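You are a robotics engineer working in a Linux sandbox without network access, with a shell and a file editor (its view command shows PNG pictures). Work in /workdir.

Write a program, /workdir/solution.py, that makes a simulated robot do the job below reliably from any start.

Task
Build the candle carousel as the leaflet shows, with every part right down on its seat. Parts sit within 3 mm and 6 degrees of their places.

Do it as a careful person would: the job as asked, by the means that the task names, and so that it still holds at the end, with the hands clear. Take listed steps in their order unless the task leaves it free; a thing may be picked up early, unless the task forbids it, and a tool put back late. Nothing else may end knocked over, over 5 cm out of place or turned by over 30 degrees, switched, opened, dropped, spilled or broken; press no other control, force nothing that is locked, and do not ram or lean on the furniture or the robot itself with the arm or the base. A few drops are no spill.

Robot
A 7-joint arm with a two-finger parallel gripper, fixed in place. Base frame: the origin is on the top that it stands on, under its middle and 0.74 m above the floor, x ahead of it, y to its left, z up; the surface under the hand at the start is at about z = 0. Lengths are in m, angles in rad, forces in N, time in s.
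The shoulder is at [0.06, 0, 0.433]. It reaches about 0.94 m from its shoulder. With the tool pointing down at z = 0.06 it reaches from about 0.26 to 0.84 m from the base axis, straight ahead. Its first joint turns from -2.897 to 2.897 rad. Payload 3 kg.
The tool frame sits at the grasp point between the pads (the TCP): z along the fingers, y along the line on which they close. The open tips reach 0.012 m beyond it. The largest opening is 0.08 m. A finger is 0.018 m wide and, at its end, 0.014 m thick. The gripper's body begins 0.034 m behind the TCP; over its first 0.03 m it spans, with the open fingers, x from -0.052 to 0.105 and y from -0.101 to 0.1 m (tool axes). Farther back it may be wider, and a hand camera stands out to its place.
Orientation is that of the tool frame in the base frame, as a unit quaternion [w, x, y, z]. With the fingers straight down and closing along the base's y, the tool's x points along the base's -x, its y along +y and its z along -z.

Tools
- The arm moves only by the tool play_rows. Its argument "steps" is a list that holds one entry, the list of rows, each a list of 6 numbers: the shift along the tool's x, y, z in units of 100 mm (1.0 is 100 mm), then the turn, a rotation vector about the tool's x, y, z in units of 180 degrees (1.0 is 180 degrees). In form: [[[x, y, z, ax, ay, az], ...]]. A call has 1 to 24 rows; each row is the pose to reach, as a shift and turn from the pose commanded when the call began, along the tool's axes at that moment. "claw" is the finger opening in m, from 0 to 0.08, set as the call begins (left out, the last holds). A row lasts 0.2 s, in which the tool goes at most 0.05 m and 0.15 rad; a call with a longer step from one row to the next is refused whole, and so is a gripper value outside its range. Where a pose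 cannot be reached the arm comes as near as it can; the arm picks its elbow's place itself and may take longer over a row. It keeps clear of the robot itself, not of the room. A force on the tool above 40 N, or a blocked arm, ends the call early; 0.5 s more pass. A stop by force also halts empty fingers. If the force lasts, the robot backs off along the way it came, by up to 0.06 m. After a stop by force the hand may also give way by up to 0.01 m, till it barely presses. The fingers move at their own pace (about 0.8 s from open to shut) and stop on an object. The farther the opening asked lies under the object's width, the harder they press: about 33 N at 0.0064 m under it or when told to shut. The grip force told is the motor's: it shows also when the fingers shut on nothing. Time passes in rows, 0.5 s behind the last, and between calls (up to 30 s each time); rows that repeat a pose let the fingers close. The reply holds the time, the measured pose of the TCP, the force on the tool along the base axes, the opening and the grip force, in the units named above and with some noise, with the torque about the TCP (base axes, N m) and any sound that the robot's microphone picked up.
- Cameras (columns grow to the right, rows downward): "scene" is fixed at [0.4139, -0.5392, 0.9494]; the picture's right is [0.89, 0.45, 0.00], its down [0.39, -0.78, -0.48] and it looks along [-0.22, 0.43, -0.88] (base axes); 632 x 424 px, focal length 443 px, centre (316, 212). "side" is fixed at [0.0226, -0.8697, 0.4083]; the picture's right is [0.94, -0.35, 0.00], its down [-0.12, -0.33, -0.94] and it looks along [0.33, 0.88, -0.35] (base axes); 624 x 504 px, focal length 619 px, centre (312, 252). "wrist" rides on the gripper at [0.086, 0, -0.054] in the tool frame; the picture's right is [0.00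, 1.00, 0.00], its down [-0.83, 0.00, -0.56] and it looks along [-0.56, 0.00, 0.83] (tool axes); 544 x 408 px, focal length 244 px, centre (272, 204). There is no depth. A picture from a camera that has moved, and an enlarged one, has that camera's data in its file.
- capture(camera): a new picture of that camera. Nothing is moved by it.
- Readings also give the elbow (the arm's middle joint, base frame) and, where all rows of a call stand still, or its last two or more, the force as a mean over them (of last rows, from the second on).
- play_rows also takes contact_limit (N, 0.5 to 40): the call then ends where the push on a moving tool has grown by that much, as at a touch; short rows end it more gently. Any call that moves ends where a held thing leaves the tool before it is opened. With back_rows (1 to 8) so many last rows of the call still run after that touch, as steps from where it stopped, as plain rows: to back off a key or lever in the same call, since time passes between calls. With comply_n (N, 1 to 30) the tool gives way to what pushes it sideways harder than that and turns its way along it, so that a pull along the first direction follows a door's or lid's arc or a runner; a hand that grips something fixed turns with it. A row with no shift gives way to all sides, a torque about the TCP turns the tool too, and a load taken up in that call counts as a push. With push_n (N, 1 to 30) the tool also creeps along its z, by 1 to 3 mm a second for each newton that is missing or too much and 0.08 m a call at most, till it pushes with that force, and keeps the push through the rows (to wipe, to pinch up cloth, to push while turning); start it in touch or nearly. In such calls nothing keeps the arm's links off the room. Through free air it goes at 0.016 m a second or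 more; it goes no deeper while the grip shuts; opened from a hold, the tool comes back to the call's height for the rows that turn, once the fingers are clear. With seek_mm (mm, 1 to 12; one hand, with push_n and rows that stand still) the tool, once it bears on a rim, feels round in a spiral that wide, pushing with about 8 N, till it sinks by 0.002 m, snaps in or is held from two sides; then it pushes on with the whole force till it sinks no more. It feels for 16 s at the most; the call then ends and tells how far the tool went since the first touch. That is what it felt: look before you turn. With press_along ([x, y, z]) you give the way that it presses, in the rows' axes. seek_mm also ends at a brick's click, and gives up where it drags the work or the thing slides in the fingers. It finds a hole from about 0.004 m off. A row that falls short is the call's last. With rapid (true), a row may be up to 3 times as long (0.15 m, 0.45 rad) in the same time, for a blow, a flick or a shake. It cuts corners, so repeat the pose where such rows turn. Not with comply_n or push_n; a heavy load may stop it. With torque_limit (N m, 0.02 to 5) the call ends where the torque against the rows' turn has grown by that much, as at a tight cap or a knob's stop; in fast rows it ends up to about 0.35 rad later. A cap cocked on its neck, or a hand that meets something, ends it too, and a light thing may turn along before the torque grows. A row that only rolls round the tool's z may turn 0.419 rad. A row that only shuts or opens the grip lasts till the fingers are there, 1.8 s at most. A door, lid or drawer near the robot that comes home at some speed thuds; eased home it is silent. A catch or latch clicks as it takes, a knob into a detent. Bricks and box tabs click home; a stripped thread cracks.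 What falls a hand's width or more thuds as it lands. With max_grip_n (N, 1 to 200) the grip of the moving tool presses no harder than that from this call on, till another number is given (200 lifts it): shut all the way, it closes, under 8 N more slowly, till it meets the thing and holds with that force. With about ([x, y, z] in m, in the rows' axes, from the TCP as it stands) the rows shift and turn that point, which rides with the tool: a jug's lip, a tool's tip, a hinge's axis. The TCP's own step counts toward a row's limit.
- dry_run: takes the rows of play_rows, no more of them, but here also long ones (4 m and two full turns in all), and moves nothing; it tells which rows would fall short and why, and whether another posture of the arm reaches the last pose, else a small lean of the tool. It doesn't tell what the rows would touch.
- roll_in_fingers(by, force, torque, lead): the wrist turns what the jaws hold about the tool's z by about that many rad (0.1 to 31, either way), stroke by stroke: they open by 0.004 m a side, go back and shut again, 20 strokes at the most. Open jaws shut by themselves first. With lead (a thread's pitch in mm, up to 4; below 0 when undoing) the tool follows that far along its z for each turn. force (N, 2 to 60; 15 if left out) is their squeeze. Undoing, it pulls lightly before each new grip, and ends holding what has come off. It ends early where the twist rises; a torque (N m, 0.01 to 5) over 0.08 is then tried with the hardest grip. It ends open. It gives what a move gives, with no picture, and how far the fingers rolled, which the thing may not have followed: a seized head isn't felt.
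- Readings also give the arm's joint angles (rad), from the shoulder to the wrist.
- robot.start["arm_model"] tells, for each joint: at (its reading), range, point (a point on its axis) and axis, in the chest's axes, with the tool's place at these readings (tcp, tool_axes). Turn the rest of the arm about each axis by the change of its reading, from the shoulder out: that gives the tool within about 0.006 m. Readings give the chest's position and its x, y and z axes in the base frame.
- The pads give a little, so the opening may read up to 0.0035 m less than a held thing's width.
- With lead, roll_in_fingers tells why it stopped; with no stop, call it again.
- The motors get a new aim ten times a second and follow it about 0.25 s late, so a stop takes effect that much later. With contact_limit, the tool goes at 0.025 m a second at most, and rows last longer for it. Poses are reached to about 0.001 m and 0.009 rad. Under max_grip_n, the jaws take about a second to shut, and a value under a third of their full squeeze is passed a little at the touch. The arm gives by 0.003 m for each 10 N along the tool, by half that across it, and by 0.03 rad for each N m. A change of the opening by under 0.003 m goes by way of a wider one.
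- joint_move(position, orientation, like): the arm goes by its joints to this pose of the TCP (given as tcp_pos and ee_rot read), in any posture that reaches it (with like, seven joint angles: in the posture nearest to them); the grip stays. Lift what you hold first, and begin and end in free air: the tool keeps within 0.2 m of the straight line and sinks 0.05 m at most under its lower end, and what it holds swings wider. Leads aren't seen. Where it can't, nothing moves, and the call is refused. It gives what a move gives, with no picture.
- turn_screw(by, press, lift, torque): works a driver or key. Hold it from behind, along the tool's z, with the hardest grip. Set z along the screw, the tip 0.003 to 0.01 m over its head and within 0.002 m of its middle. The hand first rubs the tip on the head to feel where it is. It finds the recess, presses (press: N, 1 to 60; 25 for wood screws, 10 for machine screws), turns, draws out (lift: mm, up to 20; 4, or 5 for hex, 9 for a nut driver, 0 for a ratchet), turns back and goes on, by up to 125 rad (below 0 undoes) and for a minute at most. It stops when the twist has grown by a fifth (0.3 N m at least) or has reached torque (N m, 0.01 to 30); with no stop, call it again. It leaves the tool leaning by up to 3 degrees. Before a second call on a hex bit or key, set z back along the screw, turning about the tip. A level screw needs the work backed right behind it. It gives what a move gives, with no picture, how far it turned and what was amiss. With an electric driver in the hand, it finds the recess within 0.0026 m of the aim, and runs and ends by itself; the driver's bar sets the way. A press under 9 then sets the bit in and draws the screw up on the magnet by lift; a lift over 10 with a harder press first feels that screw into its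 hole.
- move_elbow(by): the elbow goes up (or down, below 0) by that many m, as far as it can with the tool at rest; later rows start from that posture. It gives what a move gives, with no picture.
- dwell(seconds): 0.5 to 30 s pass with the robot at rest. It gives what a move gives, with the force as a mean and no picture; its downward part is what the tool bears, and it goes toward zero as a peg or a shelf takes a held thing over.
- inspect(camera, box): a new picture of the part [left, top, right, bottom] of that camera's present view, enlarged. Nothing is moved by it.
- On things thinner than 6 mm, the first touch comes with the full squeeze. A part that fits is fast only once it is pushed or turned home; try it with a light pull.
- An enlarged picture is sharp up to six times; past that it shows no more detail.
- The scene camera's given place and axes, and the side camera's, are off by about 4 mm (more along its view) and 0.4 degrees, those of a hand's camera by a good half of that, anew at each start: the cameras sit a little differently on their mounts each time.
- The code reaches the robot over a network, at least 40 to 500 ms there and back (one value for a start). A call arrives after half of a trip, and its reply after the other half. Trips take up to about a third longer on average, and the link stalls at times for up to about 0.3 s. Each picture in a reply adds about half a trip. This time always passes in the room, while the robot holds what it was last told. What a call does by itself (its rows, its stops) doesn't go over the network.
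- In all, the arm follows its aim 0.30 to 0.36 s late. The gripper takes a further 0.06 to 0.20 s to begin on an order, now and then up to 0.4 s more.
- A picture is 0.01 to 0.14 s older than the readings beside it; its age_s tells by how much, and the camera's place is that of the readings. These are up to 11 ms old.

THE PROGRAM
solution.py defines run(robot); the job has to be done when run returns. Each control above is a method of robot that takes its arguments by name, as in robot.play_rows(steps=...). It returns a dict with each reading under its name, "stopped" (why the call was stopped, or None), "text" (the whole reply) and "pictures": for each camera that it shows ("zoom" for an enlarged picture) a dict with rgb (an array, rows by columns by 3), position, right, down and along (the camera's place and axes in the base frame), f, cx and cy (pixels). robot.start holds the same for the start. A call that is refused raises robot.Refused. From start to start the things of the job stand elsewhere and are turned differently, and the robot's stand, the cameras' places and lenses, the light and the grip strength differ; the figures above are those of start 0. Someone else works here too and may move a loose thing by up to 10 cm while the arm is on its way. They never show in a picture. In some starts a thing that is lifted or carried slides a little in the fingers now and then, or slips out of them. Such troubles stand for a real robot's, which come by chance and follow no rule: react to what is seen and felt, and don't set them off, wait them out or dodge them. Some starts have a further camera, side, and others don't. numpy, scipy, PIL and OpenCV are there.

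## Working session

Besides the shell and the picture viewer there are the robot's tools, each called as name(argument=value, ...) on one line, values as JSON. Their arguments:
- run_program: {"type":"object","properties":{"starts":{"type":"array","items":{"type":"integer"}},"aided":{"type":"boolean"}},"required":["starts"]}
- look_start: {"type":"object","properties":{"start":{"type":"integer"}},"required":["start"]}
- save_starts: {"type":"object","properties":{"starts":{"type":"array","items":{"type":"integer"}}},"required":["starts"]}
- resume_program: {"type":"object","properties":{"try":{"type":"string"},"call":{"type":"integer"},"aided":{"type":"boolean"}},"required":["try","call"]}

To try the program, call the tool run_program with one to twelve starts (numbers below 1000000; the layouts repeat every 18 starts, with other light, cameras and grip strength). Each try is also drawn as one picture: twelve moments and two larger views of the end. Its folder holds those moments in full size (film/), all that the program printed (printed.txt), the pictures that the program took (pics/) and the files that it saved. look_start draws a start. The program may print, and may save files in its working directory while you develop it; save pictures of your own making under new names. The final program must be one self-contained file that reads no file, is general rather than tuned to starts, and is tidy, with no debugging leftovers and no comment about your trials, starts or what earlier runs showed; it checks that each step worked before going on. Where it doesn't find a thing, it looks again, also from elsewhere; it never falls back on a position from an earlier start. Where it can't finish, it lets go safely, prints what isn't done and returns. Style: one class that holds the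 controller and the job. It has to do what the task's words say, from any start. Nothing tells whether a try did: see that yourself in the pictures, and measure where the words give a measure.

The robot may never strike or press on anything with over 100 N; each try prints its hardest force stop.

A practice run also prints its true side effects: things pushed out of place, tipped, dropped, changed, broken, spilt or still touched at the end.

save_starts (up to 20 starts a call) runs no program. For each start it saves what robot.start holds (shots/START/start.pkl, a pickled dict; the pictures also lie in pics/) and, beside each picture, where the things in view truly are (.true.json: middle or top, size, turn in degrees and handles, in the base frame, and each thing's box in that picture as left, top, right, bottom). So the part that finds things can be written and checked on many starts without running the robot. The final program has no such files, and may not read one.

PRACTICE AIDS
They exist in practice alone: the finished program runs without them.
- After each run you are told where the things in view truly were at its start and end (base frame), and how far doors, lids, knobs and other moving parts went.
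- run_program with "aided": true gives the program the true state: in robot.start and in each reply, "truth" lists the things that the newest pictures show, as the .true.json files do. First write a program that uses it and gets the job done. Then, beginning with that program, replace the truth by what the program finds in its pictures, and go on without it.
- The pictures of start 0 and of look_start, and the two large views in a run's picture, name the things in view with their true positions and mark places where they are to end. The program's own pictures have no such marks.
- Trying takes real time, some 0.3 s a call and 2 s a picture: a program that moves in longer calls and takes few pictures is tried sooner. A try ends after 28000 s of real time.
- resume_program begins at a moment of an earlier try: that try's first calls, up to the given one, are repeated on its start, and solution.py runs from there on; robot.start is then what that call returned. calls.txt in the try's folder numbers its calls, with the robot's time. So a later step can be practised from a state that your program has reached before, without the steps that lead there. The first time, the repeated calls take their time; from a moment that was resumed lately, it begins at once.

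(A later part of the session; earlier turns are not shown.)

```bash
cd /workdir && ls && wc -l src/*.py && cat mk.sh && cat src/a_kin.py src/b_solid.py src/c_body.py
```

```text
data.py
dev.py
devhook.py
ed.py
f0.txt
f1.txt
fake.py
final.py
geo.py
geo2.py
geo3.py
kin0.py
lib0.py
lib1.py
mk.sh
old_j1.py
pics
route_0.pkl
route_1.pkl
route_2.pkl
route_3.pkl
route_4.pkl
runs
shots
show.py
solution.py
src
start0
t.py
t_cross.py
t_feas.py
t_find.py
t_hold.py
t_maps.py
t_peg.py
t_route.py
v
vw.py
worlds.pkl
  156 src/a_kin.py
   36 src/b_solid.py
   92 src/c_body.py
  152 src/d_cam.py
  127 src/e_kinds.py
   70 src/f_find.py
  224 src/g_plan.py
   64 src/h_grips.py
  161 src/i_fit.py
  536 src/j_robot.py
 1618 total
#!/bin/bash
cd /workdir; cat src/[a-y]_*.py > final.py; cat final.py devhook.py $1 > solution.py; python -c "import final"
from types import SimpleNamespace as Record

import cv2
import numpy as np
from scipy.spatial import ConvexHull
from scipy.spatial.transform import Rotation

UP = np.array([0.0, 0.0, 1.0])

# ---------------------------------------------------------------- the arm

SHOULDER = np.array([0.06, 0.0, 0.433])
UPPER_ARM = np.array([0.0825, 0.0, 0.316])
FOREARM = np.array([-0.0825, 0.0, 0.384])
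WRIST_TO_TCP = np.array([-0.088, 0.0, 0.207])
JOINT_LOW = np.array([-2.862, -1.727, -2.862, 0.105, -2.862, -0.575, -3.647])
JOINT_HIGH = np.array([2.862, 1.727, 2.862, 3.036, 2.862, 3.124, 2.076])


def about(axis, angle):
    """Rotation matrices about the x (0), y (1) or z (2) axis, for any array of angles."""
    angle = np.asarray(angle, float)
    i, j = (axis + 1) % 3, (axis + 2) % 3
    m = np.zeros(angle.shape + (3, 3))
    m[..., axis, axis] = 1
    m[..., i, i] = m[..., j, j] = np.cos(angle)
    m[..., j, i] = np.sin(angle)
    m[..., i, j] = -np.sin(angle)
    return m


def turn(vector):
    return Rotation.from_rotvec(vector).as_matrix()


def turn_vector(matrix):
    return Rotation.from_matrix(matrix).as_rotvec()


def norm(v):
    return np.linalg.norm(v, axis=-1)


def unit(v):
    return v / np.maximum(norm(v), 1e-12)[..., None]


def wrap(angle, period=2 * np.pi):
    return (angle + period / 2) % period - period / 2


def pose(position=(0, 0, 0), rotation=np.eye(3)):
    """4 x 4 pose matrices; both arguments broadcast."""
    position, rotation = np.asarray(position, float), np.asarray(rotation, float)
    m = np.zeros(np.broadcast_shapes(position.shape[:-1], rotation.shape[:-2]) + (4, 4))
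    m[..., :3, :3], m[..., :3, 3], m[..., 3, 3] = rotation, position, 1
    return m


def apply(m, points):
    """Points (n, 3) carried by poses (..., 4, 4)."""
    return points @ np.swapaxes(m[..., :3, :3], -1, -2) + m[..., None, :3, 3]


def shifted(m, by):
    return pose(by) @ m


def apart(a, b):
    return norm((a - b)[..., :3, 3])


def yaw_of(m):
    return np.arctan2(m[..., 1, 0], m[..., 0, 0])


def tool_axes(yaw, lean):
    """Fingers down, the camera's side towards yaw, the wrist leaning away from that side."""
    return about(2, yaw) @ about(0, np.pi) @ about(1, lean)


def link_poses(q):
    """Poses of the upper arm, the elbow, the forearm, the wrist and the tool."""
    r3 = about(2, q[..., 0]) @ about(1, q[..., 1]) @ about(2, q[..., 2])
    elbow = SHOULDER + r3 @ UPPER_ARM
    r4 = r3 @ about(1, q[..., 3])
    wrist = elbow + r4 @ FOREARM
    r5 = r4 @ about(2, q[..., 4])
    r6 = r5 @ about(1, q[..., 5])
    tool = pose(wrist + r6 @ WRIST_TO_TCP, r6 @ about(2, q[..., 6]))
    return pose(SHOULDER, r3), pose(elbow, r4), pose(wrist, r5), pose(wrist, r6), tool


def postures(tools, step=0.1, margin=0.06):
    """All postures for tool poses (n, 4, 4), sampled over the last joint: (which pose, joints)."""
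    q7 = np.arange(JOINT_LOW[6] + margin, JOINT_HIGH[6] - margin, step)
    index, q7 = np.repeat(np.arange(len(tools)), len(q7)), np.tile(q7, len(tools))
    r6 = tools[index, :3, :3] @ about(2, -q7)
    reach = tools[index, :3, 3] - r6 @ WRIST_TO_TCP - SHOULDER
    a, b = norm(UPPER_ARM), norm(FOREARM)
    cosine = (norm(reach) ** 2 - a * a - b * b) / (2 * a * b)
    q4 = np.arccos(np.clip(cosine, -1, 1)) + np.arccos(UPPER_ARM @ FOREARM / (a * b))
    in4 = about(1, -q4) @ UPPER_ARM + FOREARM
    in6 = np.einsum("nij,ni->nj", r6, reach)
    ratio = in4[:, 2] / np.hypot(in6[:, 0], in6[:, 2])
    keep = np.flatnonzero((cosine < 0.97) & (q4 < JOINT_HIGH[3] - margin) & (abs(ratio) < 1))
    sign, keep = np.repeat([1, -1], len(keep)), np.tile(keep, 2)
    index, q7, r6, q4, in4, in6, ratio = (v[keep] for v in (index, q7, r6, q4, in4, in6, ratio))
    q6 = wrap(sign * np.arccos(ratio) - np.arctan2(in6[:, 0], in6[:, 2]))
    in5 = np.einsum("nij,nj->ni", about(1, q6), in6)
    q5 = wrap(np.arctan2(0, in4[:, 0]) - np.arctan2(in5[:, 1], in5[:, 0]))
    r3 = r6 @ about(1, -q6) @ about(2, -q5) @ about(1, -q4)
    q1, q2 = np.arctan2(r3[:, 1, 2], r3[:, 0, 2]), np.arccos(np.clip(r3[:, 2, 2], -1, 1))
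    q3 = np.arctan2(r3[:, 2, 1], -r3[:, 2, 0])
    q = np.vstack([np.c_[q1, q2, q3, q4, q5, q6, q7],
                   np.c_[wrap(q1 + np.pi), -q2, wrap(q3 + np.pi), q4, q5, q6, q7]])
    inside = ((q > JOINT_LOW + margin - 1e-9) & (q < JOINT_HIGH - margin)).all(1)
    return np.tile(index, 2)[inside], q[inside]


def swivel(q):
    """How far the elbow is swung out of the upright plane through shoulder and wrist."""
    links = link_poses(q)
    line = unit(links[2][..., :3, 3] - SHOULDER)
    side = unit(np.cross(UP, line))
    elbow = links[1][..., :3, 3] - SHOULDER
    return np.arctan2((elbow * side).sum(-1), (elbow * np.cross(line, side)).sum(-1))


def jacobian(q):
    """How the tool shifts (rows 0-2) and turns (rows 3-5) with each joint, for postures (n, 7)."""
    upper, elbow, forearm, wrist, tool = link_poses(q)
    axes = np.stack([np.broadcast_to(UP, (len(q), 3)), about(2, q[:, 0])[:, :, 1], upper[:, :3, 2],
                     upper[:, :3, 1], elbow[:, :3, 2], forearm[:, :3, 1], wrist[:, :3, 2]], 1)
    points = np.stack([link[:, :3, 3] for link in (upper, upper, upper, elbow, wrist, wrist, tool)], 1)
    return np.concatenate([np.cross(axes, points[:, 6:] - points), axes], -1).swapaxes(1, 2)


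def follow(q, tool):
    """The postures nearest to q (n, 7) that bring the tool to a pose close by."""
    for _ in range(3):
        now = link_poses(q)[4]
        error = np.c_[tool[..., :3, 3] - now[:, :3, 3],
                      turn_vector(tool[..., :3, :3] @ now[:, :3, :3].swapaxes(1, 2))]
        q = q + (np.linalg.pinv(jacobian(q)) @ error[..., None])[..., 0]
    return q


def joint_room(q):
    return np.minimum(q - JOINT_LOW, JOINT_HIGH - q)


def awkwardness(q):
    """A cost for a swung-out elbow, a twisted upper arm and joints near their limits."""
    tight = np.maximum(1 - joint_room(q) / 0.3, 0)
    return 0.5 * swivel(q) ** 2 + 0.08 * q[..., 2] ** 2 + 0.06 * q[..., 4] ** 2 + 2 * (tight ** 2).sum(-1)


# ---------------------------------------------------------------- shapes (drawn in mm)

def solid(corners):
    """A convex solid with its corners, its face planes and a sphere around it."""
    corners = np.asarray(corners, float) / 1000
    hull = ConvexHull(corners)
    corners = corners[hull.vertices]
    middle = (corners.min(0) + corners.max(0)) / 2
    return Record(corners=corners, planes=np.unique(hull.equations.round(7), axis=0),
                  middle=middle, radius=norm(corners - middle).max())


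def carried_solid(place, s):
    return Record(corners=apply(place, s.corners), planes=s.planes @ np.linalg.inv(place),
                  middle=apply(place, s.middle[None])[0], radius=s.radius)


def polar(radius, angle, height=0.0):
    return np.stack(np.broadcast_arrays(radius * np.cos(angle), radius * np.sin(angle), height), -1)


def turned(*profiles, at=(0, 0, 0)):
    """Solids of revolution, one for each convex profile of (radius, height) pairs."""
    angles = np.arange(64) * np.pi / 32
    return [solid(np.vstack([polar(r, angles, z) for r, z in profile]) + at) for profile in profiles]


def block(xs, ys, zs):
    return [(x, y, z) for x in xs for y in ys for z in zs]


def outside_by(points, solids):
    """Roughly how far points lie outside the solids (below zero: inside)."""
    return np.min([(points @ s.planes[:, :3].T + s.planes[:, 3]).max(1) for s in solids], axis=0, initial=np.inf)


# ---------------------------------------------------------------- the robot's bulk

def balls(*rows):
    """Spheres (x, y, z, radius), given in mm."""
    return np.vstack(rows).astype(float) / 1000


def chain(a, b, step):
    """Spheres in a row from sphere a to sphere b."""
    return np.linspace(a, b, 2 + int(norm(np.subtract(a, b)[:3]) / step))


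def ring(radius, height, size, count):
    return np.c_[polar(radius, np.arange(count) * 2 * np.pi / count, height), np.full(count, size)]


def carried(place, spheres):
    centres = apply(place, spheres[:, :3])
    return np.concatenate([centres, np.broadcast_to(spheres[:, 3:], centres.shape[:-1] + (1,))], -1)


LINK_BALLS = (
    balls((0, 0, 120, 62), (0, 0, 180, 62), (0, 0, 250, 62), (82, 55, 316, 58)),
    balls((0, -55, 0, 58), (-82, 0, 70, 60)),
    balls((0, 0, -240, 58), (0, 30, -195, 55), (0, 75, -140, 36), (0, 88, -90, 34),
          (0, 90, -45, 36), (0, 82, 0, 54), (0, 35, 0, 54)),
    balls((0, -8, 0, 52), (-88, 0, -38, 52), (-88, 0, 10, 50), (-88, 0, 58, 50)))
SHOULDER_BALLS = balls(chain((0, -78, 0, 62), (0, 78, 0, 62), 45))
COLUMN_BALLS = balls(chain((60, 0, 200, 66), (60, 0, 400, 66), 40), (55, 0, 130, 82),
                     (-15, 0, 130, 90))
PEDESTAL_BALLS = balls(
    *[chain((x, -112, 85, 20), (x, 208, 85, 20), 16) for x in (133, 100)],
    *[chain((-190, y, 85, 20), (133, y, 85, 20), 16) for y in (-112, 208)],
    *[chain((-100, y, 85, 20), (70, y, 85, 20), 35) for y in (120, 165)],
    ring(100, 30, 30, 24), chain((-160, 170, 120, 45), (-160, 170, 1000, 45), 50))
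HAND_BOXES = np.array([
    [(-21, -102, -66), (21, 102, -34)], [(-27, -102, -80), (27, 102, -55)],
    [(-33, -105, -125), (33, 105, -78)], [(-45, -45, -160), (45, 45, -103)],
    [(-38, -95, -152), (38, 0, -103)], [(-53, -23, -90), (0, 23, -44)],
    [(72, -16, -90), (110, 16, -48)], [(50, -7, -95), (75, 7, -66)],
    [(0, -7, -105), (50, 7, -77)]]) / 1000
FINGER_BOXES = np.array([[(-9, 0, -7), (9, 15, 12)], [(-11, 8, -20), (11, 23, -6)],
                         [(-11, 14, -34), (11, 27, -18)]]) / 1000
# The fingers may come this much nearer to things than the rest of the hand.
BOX_ALLOWANCE = np.repeat([0, 0.005], [len(HAND_BOXES), 2 * len(FINGER_BOXES)])
FAR = 0.04


def hand_boxes(gap):
    """Low and high corners of boxes around the hand and its fingers, in the tool frame."""
    finger = FINGER_BOXES + [0, gap / 2, 0]
    return np.vstack([HAND_BOXES, finger, np.sort(finger * [1, -1, 1], axis=1)])


def hand_corners(gap):
    return np.vstack([block(*box.T) for box in hand_boxes(gap)])


def hand_room(tools, spheres, gap):
    """Distance (up to FAR) from the hand at poses (n, 4, 4) to spheres (m, 4) or (n, m, 4)."""
    local = (spheres[..., :3] - tools[:, None, :3, 3]) @ tools[:, :3, :3]
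    radius = np.broadcast_to(spheres[..., 3], local.shape[:2])
    boxes = hand_boxes(gap)
    outside = np.maximum(boxes[:, 0].min(0) - local, local - boxes[:, 1].max(0)).max(-1)
    which, near = np.nonzero(outside - radius < FAR)
    local, radius = local[which, near].T.astype(np.float32, order="C"), radius[which, near]
    distance, room = np.full(len(radius), np.inf), np.full(len(tools), FAR)
    for (low, high), allowance in zip(boxes[..., None].astype(np.float32), BOX_ALLOWANCE):
        beyond = np.maximum(np.maximum(low - local, local - high), 0)
        distance = np.minimum(distance, np.sqrt((beyond * beyond).sum(0)) + allowance)
    np.minimum.at(room, which, distance - radius)
    return room


def ball_room(some, others):
    """Least distance between the spheres (n, k, 4) and the spheres (m, 4) or (n, m, 4)."""
    a, b = some[..., :3], others[..., :3]
    square = (a * a).sum(-1)[..., None] + (b * b).sum(-1)[..., None, :] - 2 * a @ np.swapaxes(b, -1, -2)
    gaps = np.sqrt(np.maximum(square, 0)) - some[..., 3:] - others[..., None, :, 3]
    return gaps.min((-1, -2), initial=1.0)


def own_room(q, links, gap):
    """How far the forearm and the hand stay from the robot's own column and upper arm."""
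    trunk = np.concatenate([carried(pose(SHOULDER, about(2, q[:, 0])), SHOULDER_BALLS),
                            np.broadcast_to(COLUMN_BALLS, (len(q),) + COLUMN_BALLS.shape)], 1)
    wrist = np.concatenate([carried(links[2], LINK_BALLS[2][2:]), carried(links[3], LINK_BALLS[3])], 1)
    upper = np.concatenate([trunk, carried(links[0], LINK_BALLS[0])], 1)
    folded = hand_room(links[4], carried(links[2], LINK_BALLS[2][:4]), gap)
    return np.minimum.reduce([ball_room(wrist, trunk), hand_room(links[4], upper, gap), folded + 0.01])
```

```bash
cd /workdir && cat src/d_cam.py src/e_kinds.py
```

```text
# ---------------------------------------------------------------- pictures

def make_view(picture):
    axes = np.c_[picture["right"], picture["down"], picture["along"]]
    told = pose(picture["position"], Rotation.from_matrix(axes).as_matrix())
    rgb = np.asarray(picture["rgb"], np.float32)
    return Record(rgb=rgb, told=told, pose=told, f=picture["f"], size=np.array(rgb.shape[1::-1]),
                  centre=np.array([picture["cx"], picture["cy"]]) - 0.5)


def project(view, points):
    """Pixels and depths of points."""
    local = (points - view.pose[:3, 3]) @ view.pose[:3, :3]
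    depth = local[..., 2]
    return view.centre + view.f * local[..., :2] / np.maximum(depth, 1e-3)[..., None], depth


def rays(view, pixels):
    """Directions through pixels, each one unit of depth long."""
    flat = (pixels - view.centre) / view.f
    return flat @ view.pose[:3, :2].T + view.pose[:3, 2]


def in_frame(view, pixels, border=0):
    return ((pixels >= border) & (pixels <= view.size - 1 - border)).all(-1)


def sample(image, pixels):
    """Interpolated values of an image at a two-dimensional array of pixels."""
    return cv2.remap(image, pixels.astype(np.float32), None, cv2.INTER_LINEAR)


def depth_of(view, pixels, solids, place):
    """The depth at which each pixel's ray first meets the solids (inf where it misses)."""
    eye = (view.pose[:3, 3] - place[:3, 3]) @ place[:3, :3]
    ways = rays(view, pixels) @ place[:3, :3]
    units, depth = unit(ways), np.full(len(pixels), np.inf)
    for s in solids:
        to = s.middle - eye
        near = np.flatnonzero(to @ to - (units @ to) ** 2 < s.radius ** 2)
        if len(near):
            slope = ways[near] @ s.planes[:, :3].T + 1e-12
            cut = -(s.planes[:, :3] @ eye + s.planes[:, 3]) / slope
            enter = np.where(slope < 0, cut, 0).max(1)
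            leave = np.where(slope > 0, cut, np.inf).min(1)
            depth[near] = np.minimum(depth[near], np.where(enter < leave, enter, np.inf))
    return depth


def outline(view, solids, place, spacing):
    """Points (in the solids' own frame) on their joint outline, and its outward normals."""
    points, normals = [np.zeros((0, 3))], [np.zeros((0, 2))]
    for s in solids:
        pixels, depth = project(view, apply(place, s.corners))
        if depth.min() < 0.01 or (pixels.max(0) < 0).any() or (pixels.min(0) > view.size).any():
            continue
        a = cv2.convexHull(pixels.astype(np.float32), returnPoints=False)[:, 0]
        b = np.roll(a, -1)
        sides = pixels[b] - pixels[a]
        ends = np.cumsum(norm(sides))
        along = np.arange(spacing / 2, ends[-1], spacing)
        k = np.searchsorted(ends, along)
        back = ((ends[k] - along) / norm(sides[k]))[:, None]
        points.append(s.corners[a[k]] * back + s.corners[b[k]] * (1 - back))
        normals.append(unit(sides[k])[:, ::-1] * [1, -1])
    points, normals = np.vstack(points), np.vstack(normals)
    pixels = project(view, apply(place, points))[0]
    keep = in_frame(view, pixels, 5)
    keep[keep] = np.isinf(depth_of(view, (pixels + normals)[keep], solids, place))
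    return points[keep], normals[keep]


# Logarithms of red and of blue over green, less those of the table top.
PALETTE = dict(
    table=[(0, 0), (-0.1, -0.1), (0.02, -0.12), (-0.03, 0.1)],
    white=[(0.1, 0.07), (0.11, 0.12), (0.12, 0.01)],
    grey=[(0.07, 0.22), (0.02, 0.35)],
    walnut=[(0.21, 0.08), (0.3, 0.01), (0.38, -0.09), (0.43, -0.19), (0.52, -0.15), (0.52, -0.28)],
    beech=[(0.21, -0.12), (0.26, -0.2), (0.3, -0.26), (0.33, -0.35)],
    oak=[(0.39, -0.3), (0.43, -0.41), (0.48, -0.5)],
    brass=[(0.17, -0.35), (0.26, -0.5), (0.33, -0.65), (0.38, -1.0), (0.55, -0.8)],
    red=[(0.75, -0.03), (1.1, -0.15)],
    green=[(-0.35, -0.22), (-0.65, -0.45)],
    blue=[(-0.15, 0.45), (-0.3, 0.7)])
COLOURS = [*PALETTE, "glare", "hidden"]
TABLE, WHITE, GREY, GLARE, HIDDEN = map(COLOURS.index, ("table", "white", "grey", "glare", "hidden"))
MISTAKEN = dict(white=dict(grey=0.3, glare=1), grey=dict(white=1, glare=1), walnut=dict(oak=0.5),
                beech=dict(oak=0.3, brass=0.2, glare=0.5), oak=dict(walnut=0.3, beech=0.3, brass=0.2),
                brass=dict(glare=0.9, beech=0.25, oak=0.2), red=dict(walnut=0.15))
MATCH = np.array([[MISTAKEN.get(a, {}).get(b, a == b) for b in COLOURS] for a in COLOURS], float)


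def colour_table():
    steps = np.arange(-150, 151) / 100
    grid = np.stack(np.meshgrid(steps, steps, indexing="ij"), -1)
    return np.argmin([norm(grid[:, :, None] - PALETTE[c]).min(-1) for c in PALETTE], axis=0).astype(np.uint8)


COLOUR_TABLE = colour_table()


def tints(view):
    logs = np.log(cv2.GaussianBlur(view.rgb, (0, 0), 0.8 if view.f < 400 else 1.3) + 8)
    return logs[..., ::2] - logs[..., 1:2]


def table_tint(views):
    """The commonest greenish tint in the views."""
    values = np.vstack([tints(v)[::4, ::4].reshape(-1, 2) for v in views])
    counts, red, blue = np.histogram2d(*values.T, (50, 100), ((-0.28, -0.03), (-0.5, 0)))
    i, j = np.unravel_index(cv2.GaussianBlur(counts, (0, 0), 2).argmax(), counts.shape)
    return np.median(values[norm(values - [red[i], blue[j]]) < 0.05], axis=0)


def name_colours(view, tint):
    """Gives each pixel the number of its colour, and marks where the robot's own hand is."""
    index = np.clip((tints(view) - tint) * 100 + 150.5, 0, 300).astype(int)
    view.colours = COLOUR_TABLE[index[..., 0], index[..., 1]]
    view.colours[(view.colours == WHITE) & (view.rgb[..., 1] < 60)] = GREY
    view.colours[(view.rgb[..., 0] > 243) & (view.rgb[..., 1] > 235)] = GLARE
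    view.hand, view.past_hand = hand_solids(view.gap), view.colours.copy()
    for piece in view.hand:
        pixels = project(view, apply(view.tool, piece.corners))[0]
        cv2.fillConvexPoly(view.past_hand, cv2.convexHull(pixels.round().astype(np.int32)), HIDDEN)


def hand_solids(gap):
    """Convex pieces that cover what the hand's camera sees of the hand."""
    half = gap * 500
    pad = block((-10.5, 10.5), (half - 0.7, half + 17), (-8.5, 13.5))
    shank = block((-11, 11), (half + 3, half + 18), (-3,)) + block((-13, 13), (half + 8, half + 29), (-22, -40))
    pieces = [np.array(p) * [1, side, 1] for p in (pad, shank) for side in (1, -1)]
    return [solid(p) for p in pieces + [block((-22, 22), (-100, 100), (-32, -60))]]


def colours_at(view, pixels, past_hand=False):
    """The colour numbers at pixels; outside the picture nothing is known."""
    index = np.clip(pixels + 0.5, 0, view.size - 1).astype(int)
    colours = view.past_hand if past_hand else view.colours
    return np.where(in_frame(view, pixels), colours[index[..., 1], index[..., 0]], HIDDEN)


def share_showing(views, points, colours):
    """For each point, the share of the views that show the colour there, and how many show anything."""
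    hits, seen = np.zeros((2,) + points.shape[:-1])
    for view in views:
        found = colours_at(view, project(view, points)[0], True)
        hits += MATCH[colours, found]
        seen += found != HIDDEN
    return hits / np.maximum(seen, 1), seen


# ---------------------------------------------------------------- the kit (drawn in mm)

QUARTERS = np.arange(4) * np.pi / 2
WOODEN_PEGS = polar(68, QUARTERS + np.pi / 4, 23)
BRASS_PINS = polar(93, QUARTERS, 23)
FIGURE_PEGS = polar(33, QUARTERS[::2], 17)
RACK_PEGS = np.array(block((-75, -25, 25, 75), (26,), (12,)))
RACK_SOCKETS = RACK_PEGS * [1, -1, 1]


def body(colour, solids, weight=1.0, are_pegs=False):
    """Solids of one colour; the weight is their share in recognising the thing."""
    return Record(colour=COLOURS.index(colour), solids=solids, weight=weight, pegs=are_pegs)


def pegs(colour, places, radius, height, chamfer, weight):
    profile = [(radius, 0), (radius, height - chamfer), (radius - chamfer, height)]
    return body(colour, [s for at in places for s in turned(profile, at=at)], weight, True)


def probe_rows(points, colour, weight):
    return np.c_[points, np.tile([colour, weight / len(points)], (len(points), 1))]


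def probes(bodies, count):
    """Points that should show a body's colour, and points beside it that should not."""
    random, rows = np.random.default_rng(0), []
    for b in (b for b in bodies if b.weight):
        corners = np.vstack([s.corners for s in b.solids])
        points = random.uniform(corners.min(0), corners.max(0), (400 * count, 3))
        inner = np.vstack([points[outside_by(points, b.solids) < 0][:count], [s.middle for s in b.solids]])
        beside = np.repeat(inner, 30, 0)
        beside = random.permutation(beside + polar(0.02, random.uniform(0, 2 * np.pi, len(beside))))
        beside = beside[outside_by(beside, b.solids) > 0.006][:count]
        weight = b.weight / sum(other.weight for other in bodies)
        rows += [probe_rows(inner, b.colour, weight), probe_rows(beside, b.colour, -0.8 * weight)]
    return np.vstack(rows)


def kind(name, bodies, spheres, mark, period=0.0, count=16):
    """A kind of thing. The mark is a point inside its first body; the period is that of its symmetry."""
    solids = [s for b in bodies for s in b.solids]
    hull = solid(np.vstack([s.corners for s in solids]) * 1000)
    return Record(name=name, bodies=bodies, solids=solids, hull=hull, balls=balls(*spheres),
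                  mark=np.array(mark) / 1000, period=period, probes=probes(bodies, count))


def axis_balls(*pairs):
    return [(0, 0, z, r) for r, z in pairs]


def fan_blades():
    blade = np.vstack([block((x,), (-w, w), (-0.8, 0.8)) for x, w in ((15, 4), (87.7, 20.8), (97.7, 10))])
    blade = blade @ about(0, 0.408).T + [0, 0, 18]
    return [solid(blade @ about(2, k * np.pi / 5).T) for k in range(10)]


BASE = kind("base", [
    body("walnut", turned([(110.3, 0), (112.6, 2.4), (112.6, 14.2), (108.6, 23)]), 4),
    pegs("beech", WOODEN_PEGS, 3.85, 14.2, 1.3, 0.5), pegs("brass", BRASS_PINS, 2.7, 10.2, 1.3, 0.2),
    body("brass", turned([(13.9, 23), (13.9, 25)]), 0.5), pegs("brass", [(0, 0, 25)], 3, 14, 1.3, 0)],
    [*[ring(r, 11.5, 12, n) for r, n in ((101, 48), (83, 30), (62, 20), (40, 12), (18, 6))],
     np.c_[WOODEN_PEGS + [0, 0, 9], [5] * 4], np.c_[BRASS_PINS + [0, 0, 6], [4] * 4], (0, 0, 35, 4)],
    (0, 0, 20), np.pi / 2, 30)
TURNTABLE = kind("turntable", [
    body("white", turned([(49.9, 10.8), (49.9, 17)], [(20, 0), (20, 10.8)]), 3),
    body("beech", turned([(6.8, 17), (6.8, 92)])), pegs("beech", FIGURE_PEGS, 2.8, 10, 1, 0.4),
    body("grey", turned([(2.45, 92), (2.45, 174), (1.5, 175)]), 0)],
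    [*[ring(r, 12, 6, n) for r, n in ((44, 36), (32, 20), (19, 10))], np.c_[FIGURE_PEGS + [0, 0, 6], [4, 4]],
     ring(14, 6, 6, 8), chain((0, 0, 22, 7.5), (0, 0, 87, 7.5), 8), chain((0, 0, 97, 3), (0, 0, 173, 3), 5)],
    (0, 0, 14), np.pi, 24)
GNOME = kind("gnome", [
    body("blue", turned([(12, 0), (13.5, 11.5), (13.5, 21.5), (6.5, 35)]), 2),
    body("red", turned([(9.3, 46.5), (1, 64)])),
    body("beech", turned([(6.5, 35), (8.6, 39), (9, 42), (8, 46.5)]), 0)],
    axis_balls((13.5, 11), (13.5, 20), (9, 32), (9.5, 42), (8, 50), (5, 57), (2.5, 62)), (0, 0, 10))
TREE = kind("fir tree", [
    body("green", turned([(12, 0), (12, 13)], [(14.5, 13), (7.6, 28.2)], [(12, 28.2), (5.1, 43.2)],
                         [(8.5, 43.2), (0.3, 62)]))],
    axis_balls((13, 10), (14.5, 14), (11, 22), (12, 29), (8.5, 37), (8.5, 44), (5, 52), (3, 59)), (0, 0, 18))
PILLAR = kind("pillar", [
    body("beech", turned([(11, 0), (11, 16.5), (7.8, 21.3)], [(7.8, 21.3), (8, 26.5), (8, 115)],
                         [(8, 26.5), (9.45, 32.8), (8, 37)], [(8, 94.3), (9.3, 100.3), (8, 106.5)],
                         [(4, 115), (4, 127.5), (2.7, 129)]))],
    [(0, 0, 9, 12), chain((0, 0, 22, 9), (0, 0, 109, 9), 8), *axis_balls((4.5, 119), (4.5, 125))], (0, 0, 60))
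CROSS = kind("top cross", [
    body("walnut", [solid(block((-81, 81), (-11, 11), (0, 10))), solid(block((-11, 11), (-81, 81), (0, 10)))])],
    [chain((-76, y, 5, 6.3), (76, y, 5, 6.3), 9)[:, order]
     for y in (-5.5, 5.5) for order in ([0, 1, 2, 3], [1, 0, 2, 3])], (0, 0, 6), np.pi / 2, 40)
CUP = kind("candle cup", [
    body("brass", turned([(11.8, 0), (11.8, 2), (6.7, 11.4)], [(6.7, 11.4), (15.9, 15.4), (15.9, 16)],
                         [(9.8, 16), (9.8, 30)]))],
    [ring(8, 4, 4, 8), ring(13, 15, 3, 14), (0, 0, 21, 11)], (0, 0, 15))
CANDLE = kind("candle", [body("red", turned([(7, 0), (7, 65.3), (1.9, 72)]))],
              [chain((0, 0, 6, 7.3), (0, 0, 64, 7.3), 7), (0, 0, 76, 3)], (0, 0, 36))
FAN = kind("fan wheel", [
    body("red", turned([(16, 0), (16, 30), (12, 33)], [(12, 33), (12, 50.4), (9, 53), (0.3, 54)])),
    body("beech", fan_blades(), 2)],
    [(0, 0, 15, 17), (0, 0, 42, 13.5), *[ring(r, 19, 11, n) for r, n in ((88, 40), (70, 28), (50, 18), (30, 10))]],
    (0, 0, 35), np.pi / 5, 40)
RACK = kind("rack", [
    body("oak", [solid(block((-100, 100), (-47.5, 47.5), (0, 12)))]),
    pegs("oak", RACK_SOCKETS, 12, 10, 0.5, 0), pegs("beech", RACK_PEGS, 3.9, 10, 1, 0)],
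    [*[chain((-92, y, 3, 9), (92, y, 3, 9), 14) for y in np.linspace(-39, 39, 6)],
     np.c_[RACK_SOCKETS, [13] * 4], np.c_[RACK_PEGS + [0, 0, 8], [5] * 4]], (0, 0, 10), 2 * np.pi, 30)
FULL_RACK = kind("rack", [RACK.bodies[0]] + [
    body(colour, [solid(s.corners * 1000 + at) for at in places for s in part.solids])
    for colour, part, places in (("beech", PILLAR, RACK_PEGS), ("red", CANDLE, RACK_SOCKETS))],
    [RACK.balls * 1000], (0, 0, 10), 2 * np.pi, 24)
LEAFLET = kind("leaflet", [
    body("white", [solid(block((0, 4), (-203, 203), (0,)) + block((150, 154), (-203, 203), (265,)))])],
    [*[chain((x, -194, z, 12), (x, 194, z, 12), 19) for x, z in np.linspace((12, 0), (156, 254), 17)],
     *[chain((x, -165, z, 35), (x, 165, z, 35), 45)
       for x, z in ((70, 20), (120, 20), (170, 20), (130, 90), (150, 160))]], (5, 0, 9), 2 * np.pi)


def leaflet_border(inset):
    """Points along the foot and the lower sides of the leaflet, this far inside its edge."""
    foot = [(inset / 2, y) for y in np.linspace(-170, 170, 4)]
    sides = [(up, side * (203 - inset)) for up in (12, 26, 40) for side in (-1, 1)]
    return np.array([(0.49 * up, y, max(0.87 * up, 0)) for up, y in foot + sides]) / 1000


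LEAFLET.probes = np.vstack([probe_rows(leaflet_border(side * inset), TABLE, -side / 6)
                            for inset in (3, 8, 16, 30, 55, 90) for side in (1, -1)])
```

```bash
cd /workdir && cat src/f_find.py src/g_plan.py
```

```text
# ---------------------------------------------------------------- finding things by colour

def plane_grid(low, high, step, height=0.0):
    x, y = np.meshgrid(np.arange(low[0], high[0], step), np.arange(low[1], high[1], step), indexing="ij")
    return np.stack([x, y, np.full(x.shape, height)], -1)


def table_extent(views):
    """The low and the high corner of the table top."""
    grid = plane_grid((-0.4, -1.2), (1.1, 1.2), 0.005)
    green = cv2.morphologyEx((share_showing(views, grid, TABLE)[0] > 0.6).astype(np.uint8),
                             cv2.MORPH_OPEN, np.ones((9, 9), np.uint8))
    x, y = grid[green.sum(1) > 40, 0, 0], grid[0, green.sum(0) > 30, 1]
    return np.array([[x.min(), y.min()], [x.max(), y.max()]])


def likeness(views, probes, places):
    """How well the colours in the views agree with the probes at each of the places."""
    share, seen = share_showing(views, apply(places, probes[:, :3]), probes[:, 3].astype(int))
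    return np.where(seen > 0, share, 0.3) @ probes[:, 4]


def moved(places, moves):
    """Places shifted on the table and turned about the upright, by rows of (x, y, angle)."""
    return pose(places[..., :3, 3] + moves * [1, 1, 0], about(2, moves[..., 2]) @ places[..., :3, :3])


def climb(views, what, place, turning, step=0.008):
    """The likeliest place near the given one, and its likeness."""
    moves = np.array(block((0, -1, 1), (0, -1, 1), (0, -1, 1) if turning else (0,))) / [1, 1, what.hull.radius]
    for _ in range(30):
        tries = moved(place, moves * step)
        scores = likeness(views, what.probes, tries)
        place = tries[scores.argmax()]
        step /= 1 if scores.argmax() else 2
        if step < 0.0009:
            break
    return Record(score=scores.max(), pose=place)


def middle_of(what, places):
    return apply(places, what.hull.middle[None])[..., 0, :]


def search(views, what, area, allowed, count=1, rest=np.eye(4)):
    """The likeliest places of a kind of thing that rests in the given way, best first."""
    step = np.clip(what.hull.radius / 10, 0.004, 0.012)
    mark = apply(rest, what.mark[None])[0]
    grid = plane_grid(*area, step, mark[2])
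    share = share_showing(views, grid, what.bodies[0].colour)[0]
    if what.period:
        share = cv2.morphologyEx(share, cv2.MORPH_CLOSE, np.ones((5, 5), np.uint8))
    seeds = grid[share > 0.35] * [1, 1, 0]
    seeds = seeds[allowed(seeds)]
    period = what.period if rest[2, 2] > 0.999 else 2 * np.pi
    yaws = np.arange(0, period + 1e-6, min(0.3, 1.6 * step / what.hull.radius))
    places = (pose(seeds[:, None], about(2, yaws)) @ shifted(rest, -mark * [1, 1, 0])).reshape(-1, 4, 4)
    if len(places) > 800:
        places = places[np.argsort(-likeness(views, what.probes[::3], places))[:800]]
    scores = likeness(views, what.probes, places)
    found = []
    while len(found) < count + 2 and scores.max(initial=0) > 0.15:
        best = places[scores.argmax()]
        scores[norm(middle_of(what, places) - middle_of(what, best)) < 0.024] = 0
        new = climb(views, what, best, period > 0, step)
        if all(norm(middle_of(what, new.pose) - middle_of(what, f.pose)) > 0.02 for f in found):
            found.append(new)
    return sorted(found, key=lambda f: -f.score)


# ---------------------------------------------------------------- planning moves
# A scene holds the spheres to keep clear of, the table's extent, the finger gap and the
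# spheres of the load (in the tool frame).

HAND_ROOM = (0.004, 0.016)
ARM_ROOM = (0.006, 0.03)


def near_balls(spheres, points, reach):
    points = points.reshape(-1, 3)
    outside = np.maximum(points.min(0) - spheres[:, :3], spheres[:, :3] - points.max(0))
    return spheres[norm(np.maximum(outside, 0)) - spheres[:, 3] < reach]


def wall_room(points, scene):
    """Distance to the table top, the walls behind it and to its left, and the furniture to its right."""
    x, y, z = np.moveaxis(points[..., :3], -1, 0)
    (_, right), (back, left) = scene.extent
    return np.minimum.reduce([z, back - 0.01 - x, left - 0.01 - y, np.maximum(y - right + 0.03, z - 0.3)])


def tool_room(tools, scene):
    """Room around the hand at poses (n, 4, 4). The fingers may all but touch the table."""
    walls = wall_room(apply(tools, hand_corners(scene.gap)), scene)
    walls = np.where(np.repeat(BOX_ALLOWANCE, 8) > 0, 8 * walls, walls).min(1)
    middles = apply(tools, np.array([[0.01, 0, -0.08]]))
    return np.minimum(walls, hand_room(tools, near_balls(scene.balls, middles, 0.13 + FAR), scene.gap))


def spheres_room(spheres, scene):
    """Room around groups of spheres (n, k, 4)."""
    if not spheres.size:
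        return np.full(len(spheres), FAR)
    others = near_balls(scene.balls, spheres[..., :3], spheres[..., 3].max() + FAR)
    return np.minimum(ball_room(spheres, others), (wall_room(spheres, scene) - spheres[..., 3]).min(1))


def arm_room(q, scene):
    """Room around the arm in postures (n, 7), the robot's own body included."""
    links = link_poses(q)
    spheres = np.concatenate([carried(*pair) for pair in zip(links, LINK_BALLS)], 1)
    return np.minimum(spheres_room(spheres, scene), own_room(q, links, scene.gap))


def travel_rooms(q, scene):
    """Room around the hand, the arm and the load, and how far hand and load are above the smaller parts."""
    tools = link_poses(q)[4]
    load = carried(tools, scene.load)
    heights = np.hstack([apply(tools, hand_corners(scene.gap))[..., 2], load[..., 2] - load[..., 3]])
    return np.c_[tool_room(tools, scene), arm_room(q, scene), spheres_room(load, scene), heights.min(1) - 0.045]


def tightness(room, least, ample):
    """A cost that is nil with ample room and endless with less than the least."""
    return np.where(room < least, np.inf, 4 * np.maximum((ample - room) / (ample - least), 0) ** 2)


def plan_postures(tools, scene):
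    """The cost of leading the tool through the poses, and the best posture for the last of them."""
    q = postures(tools[:1], 0.04, 0.04)[1]
    if not len(q):
        return np.inf, None
    path = [q[np.argsort(awkwardness(q) + tightness(arm_room(q, scene), *ARM_ROOM))[:12]]]
    for tool in tools[:0:-2][::-1]:
        path.append(follow(path[-1], tool))
    q = np.concatenate(path)
    ease = np.linalg.svd(jacobian(q) * np.repeat([[1], [0.3]], 3, 0), compute_uv=False)[:, -1]
    cost = (awkwardness(q) + tightness(arm_room(q, scene), *ARM_ROOM) + tightness(ease, 0.02, 0.07)
            + np.where(joint_room(q).min(1) < 0.035, np.inf, 0)).reshape(len(path), -1).max(0)
    return cost.min(), path[-1][cost.argmin()]


def plan_stroke(end, rise, away, scene, cargo):
    """The way out from a tool pose: straight up by rise, then away until the arm can travel.

    The cargo's spheres, given where they are at that pose, go along.
    """
    lift, best = np.linspace(0, rise, 2 + int(rise / 0.015))[:, None] * UP, Record(cost=np.inf)
    sideways = polar(1, np.arctan2(end[1, 1], end[0, 1]) + np.arange(8) * np.pi / 4)
    for way in unit(np.vstack([UP, sideways + 1.5 * UP, sideways + 0.4 * UP])):
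        cost = 0.5 * (1 - way[2])
        if cost < best.cost:
            leave = rise * UP + np.linspace(0, away, 2 + int(away / 0.012))[1:, None] * way
            tools = shifted(end, np.vstack([lift, leave]))
            hand, load = tool_room(tools, scene), spheres_room(carried(pose(leave), cargo), scene)
            cost += (tightness(hand.min(), *HAND_ROOM) + tightness(load.min(), 0.001, 0.005)
                     + tightness(min(hand[-1], load[-1]), 0.006, 0.025))
            if cost < best.cost:
                best = Record(cost=cost, end=end, rise=rise, out=leave[-1], tools=tools)
    if np.isfinite(best.cost):
        cost, best.q = plan_postures(best.tools, scene)
        best.cost += cost
    return best


def stroke_options(ends, scene, extra=0.0, rise=0.0, away=0.0, cargo=np.zeros((0, 4))):
    """Tool poses (grips, variants, 4, 4) with a low guess of what a stroke to each of them costs."""
    flat = ends.reshape(-1, 4, 4)
    cost = np.concatenate([tightness(tool_room(flat[i:i + 48], scene), *HAND_ROOM)
                           for i in range(0, len(flat), 48)])
    roomy, posture = np.flatnonzero(np.isfinite(cost)), np.full(len(flat), np.inf)
    if len(roomy):
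        index, q = postures(flat[roomy], 0.12, 0.04)
        np.minimum.at(posture, roomy[index], awkwardness(q))
    extra = np.broadcast_to(extra, ends.shape[:2])
    return Record(ends=ends, terms=(rise, away, scene, cargo), extra=extra, strokes={},
                  cost=(cost + posture).reshape(extra.shape) + extra)


def choose(*options):
    """The grip whose strokes cost least in all, as (grip number, strokes), or None."""
    while True:
        total = sum(o.cost.min(1) for o in options)
        grip = total.argmin()
        if np.isinf(total[grip]):
            return None
        keys = [(grip, o.cost[grip].argmin()) for o in options]
        unsure = [(o, key) for o, key in zip(options, keys) if key not in o.strokes]
        if not unsure:
            return grip, [o.strokes[key] for o, key in zip(options, keys)]
        o, key = unsure[-1]
        o.strokes[key] = plan_stroke(o.ends[key], *o.terms)
        o.cost += 0.01
        for known, stroke in o.strokes.items():
            o.cost[known] = stroke.cost + o.extra[known]


def joint_line(a, b, step=0.015):
    """Postures on the straight way from a to b, so close that nothing moves much more than the step."""
    corners = np.array(block((-0.05, 0.1), (-0.1, 0.1), (-0.2, 0.1)))
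    track = apply(link_poses(np.linspace(a, b, 7))[4], corners)
    return np.linspace(a, b, 3 + int(norm(np.diff(track, axis=0)).max(1).sum() / step))


def route_test(ends, scene, margin, upright):
    """A test for the postures of a route: the farther from its ends, the more room they must leave."""
    end_room, end_tools = np.minimum(travel_rooms(ends, scene) - 0.003, 0.015), link_poses(ends)[4]
    keep_upright = upright is not None and (end_tools[:, 2, :3] @ upright > 0.9).all()

    def fine(q):
        tools = link_poses(q)[4]
        wanted = (end_room + 0.12 * apart(tools[:, None], end_tools)[..., None]).min(1)
        good = (travel_rooms(q, scene) > np.minimum(wanted, margin)).all(1)
        return good & (tools[:, 2, :3] @ upright > 0.75) if keep_upright else good

    return fine


def free_part(a, b, fine):
    """The postures on the straight way from a to b that come before the first unfit one, and whether that is all."""
    line = joint_line(a, b)[1:]
    for first in range(0, len(line), 16):
        good = fine(line[first:first + 16])
        if not good.all():
            return line[:first + good.argmin()], False
    return line, True


def grow_route(start, goal, fine):
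    """Grows branches from both ends towards random, raised postures until two of them meet."""
    random, trees = np.random.default_rng(1), ([[start]], [[goal]])
    for count in range(400):
        side = count % 2
        aim = start + np.clip(random.uniform(-0.5, 1.5), 0, 1) * (goal - start)
        aim = aim[None] + random.normal(0, random.uniform(0, 0.05 + count / 200), 7)
        shift = np.r_[random.normal(0, 0.015, 2), random.uniform(0, 0.07)]
        for _ in range(4):
            aim = np.clip(follow(aim, shifted(link_poses(aim)[4], shift)), JOINT_LOW + 0.08, JOINT_HIGH - 0.08)
        aim, met = aim[0], []
        for tree in (trees[side], trees[1 - side]):
            branch = tree[norm(np.array([b[-1] for b in tree]) - aim).argmin()]
            line, whole = free_part(branch[-1], aim, fine)
            if not whole and len(line) < 2:
                break
            aim = aim if whole else line[len(line) * 2 // 3]
            tree.append(branch + [aim])
            met.append(whole)
        if met[1:] == [True]:
            return trees[0][-1] + trees[1][-1][-2::-1]
    return None


def shortened(route, fine):
    """The route with its corners cut where that is safe."""
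    for _ in range(2):
        rest = [q for a, b in zip(route, route[1:]) for q in np.linspace(a, b, 4)[1:]]
        route = route[:1]
        while rest:
            far = next((k for k in range(len(rest) - 1, 0, -1) if free_part(route[-1], rest[k], fine)[1]), 0)
            route, rest = route + [rest[far]], rest[far + 1:]
        route = route[::-1]
    return route


def plan_route(start, goal, scene, upright):
    """The postures at the corners of a free way from start to goal, or None.

    If it can, the way leaves ample room and keeps upright (in tool axes) pointing up.
    """
    for margin, axis in ((0.028, upright), (0.015, None)):
        fine = route_test(np.array([start, goal]), scene, margin, axis)
        if free_part(start, goal, fine)[1]:
            return [start, goal]
        route = grow_route(start, goal, fine)
        if route:
            return shortened(route, fine)
    return None


def legs(a, b):
    """Cuts a straight way in joint space into legs on which the tool goes nearly straight."""
    track = link_poses(np.linspace(a, b, 9))[4][:, :3, 3]
    sag = min(track[0, 2], track[-1, 2]) - track[:, 2].min()
    if sag < 0.03 and norm(track - np.linspace(track[0], track[-1], 9)).max() < 0.1:
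        return [b]
    return legs(a, (a + b) / 2) + legs((a + b) / 2, b)


def between(a, b, count):
    """Poses from a to b, evenly shifted and turned."""
    part = np.linspace(0, 1, count)[:, None]
    return pose(a[:3, 3] + part * (b - a)[:3, 3], a[:3, :3] @ turn(part * turn_vector(a[:3, :3].T @ b[:3, :3])))
```

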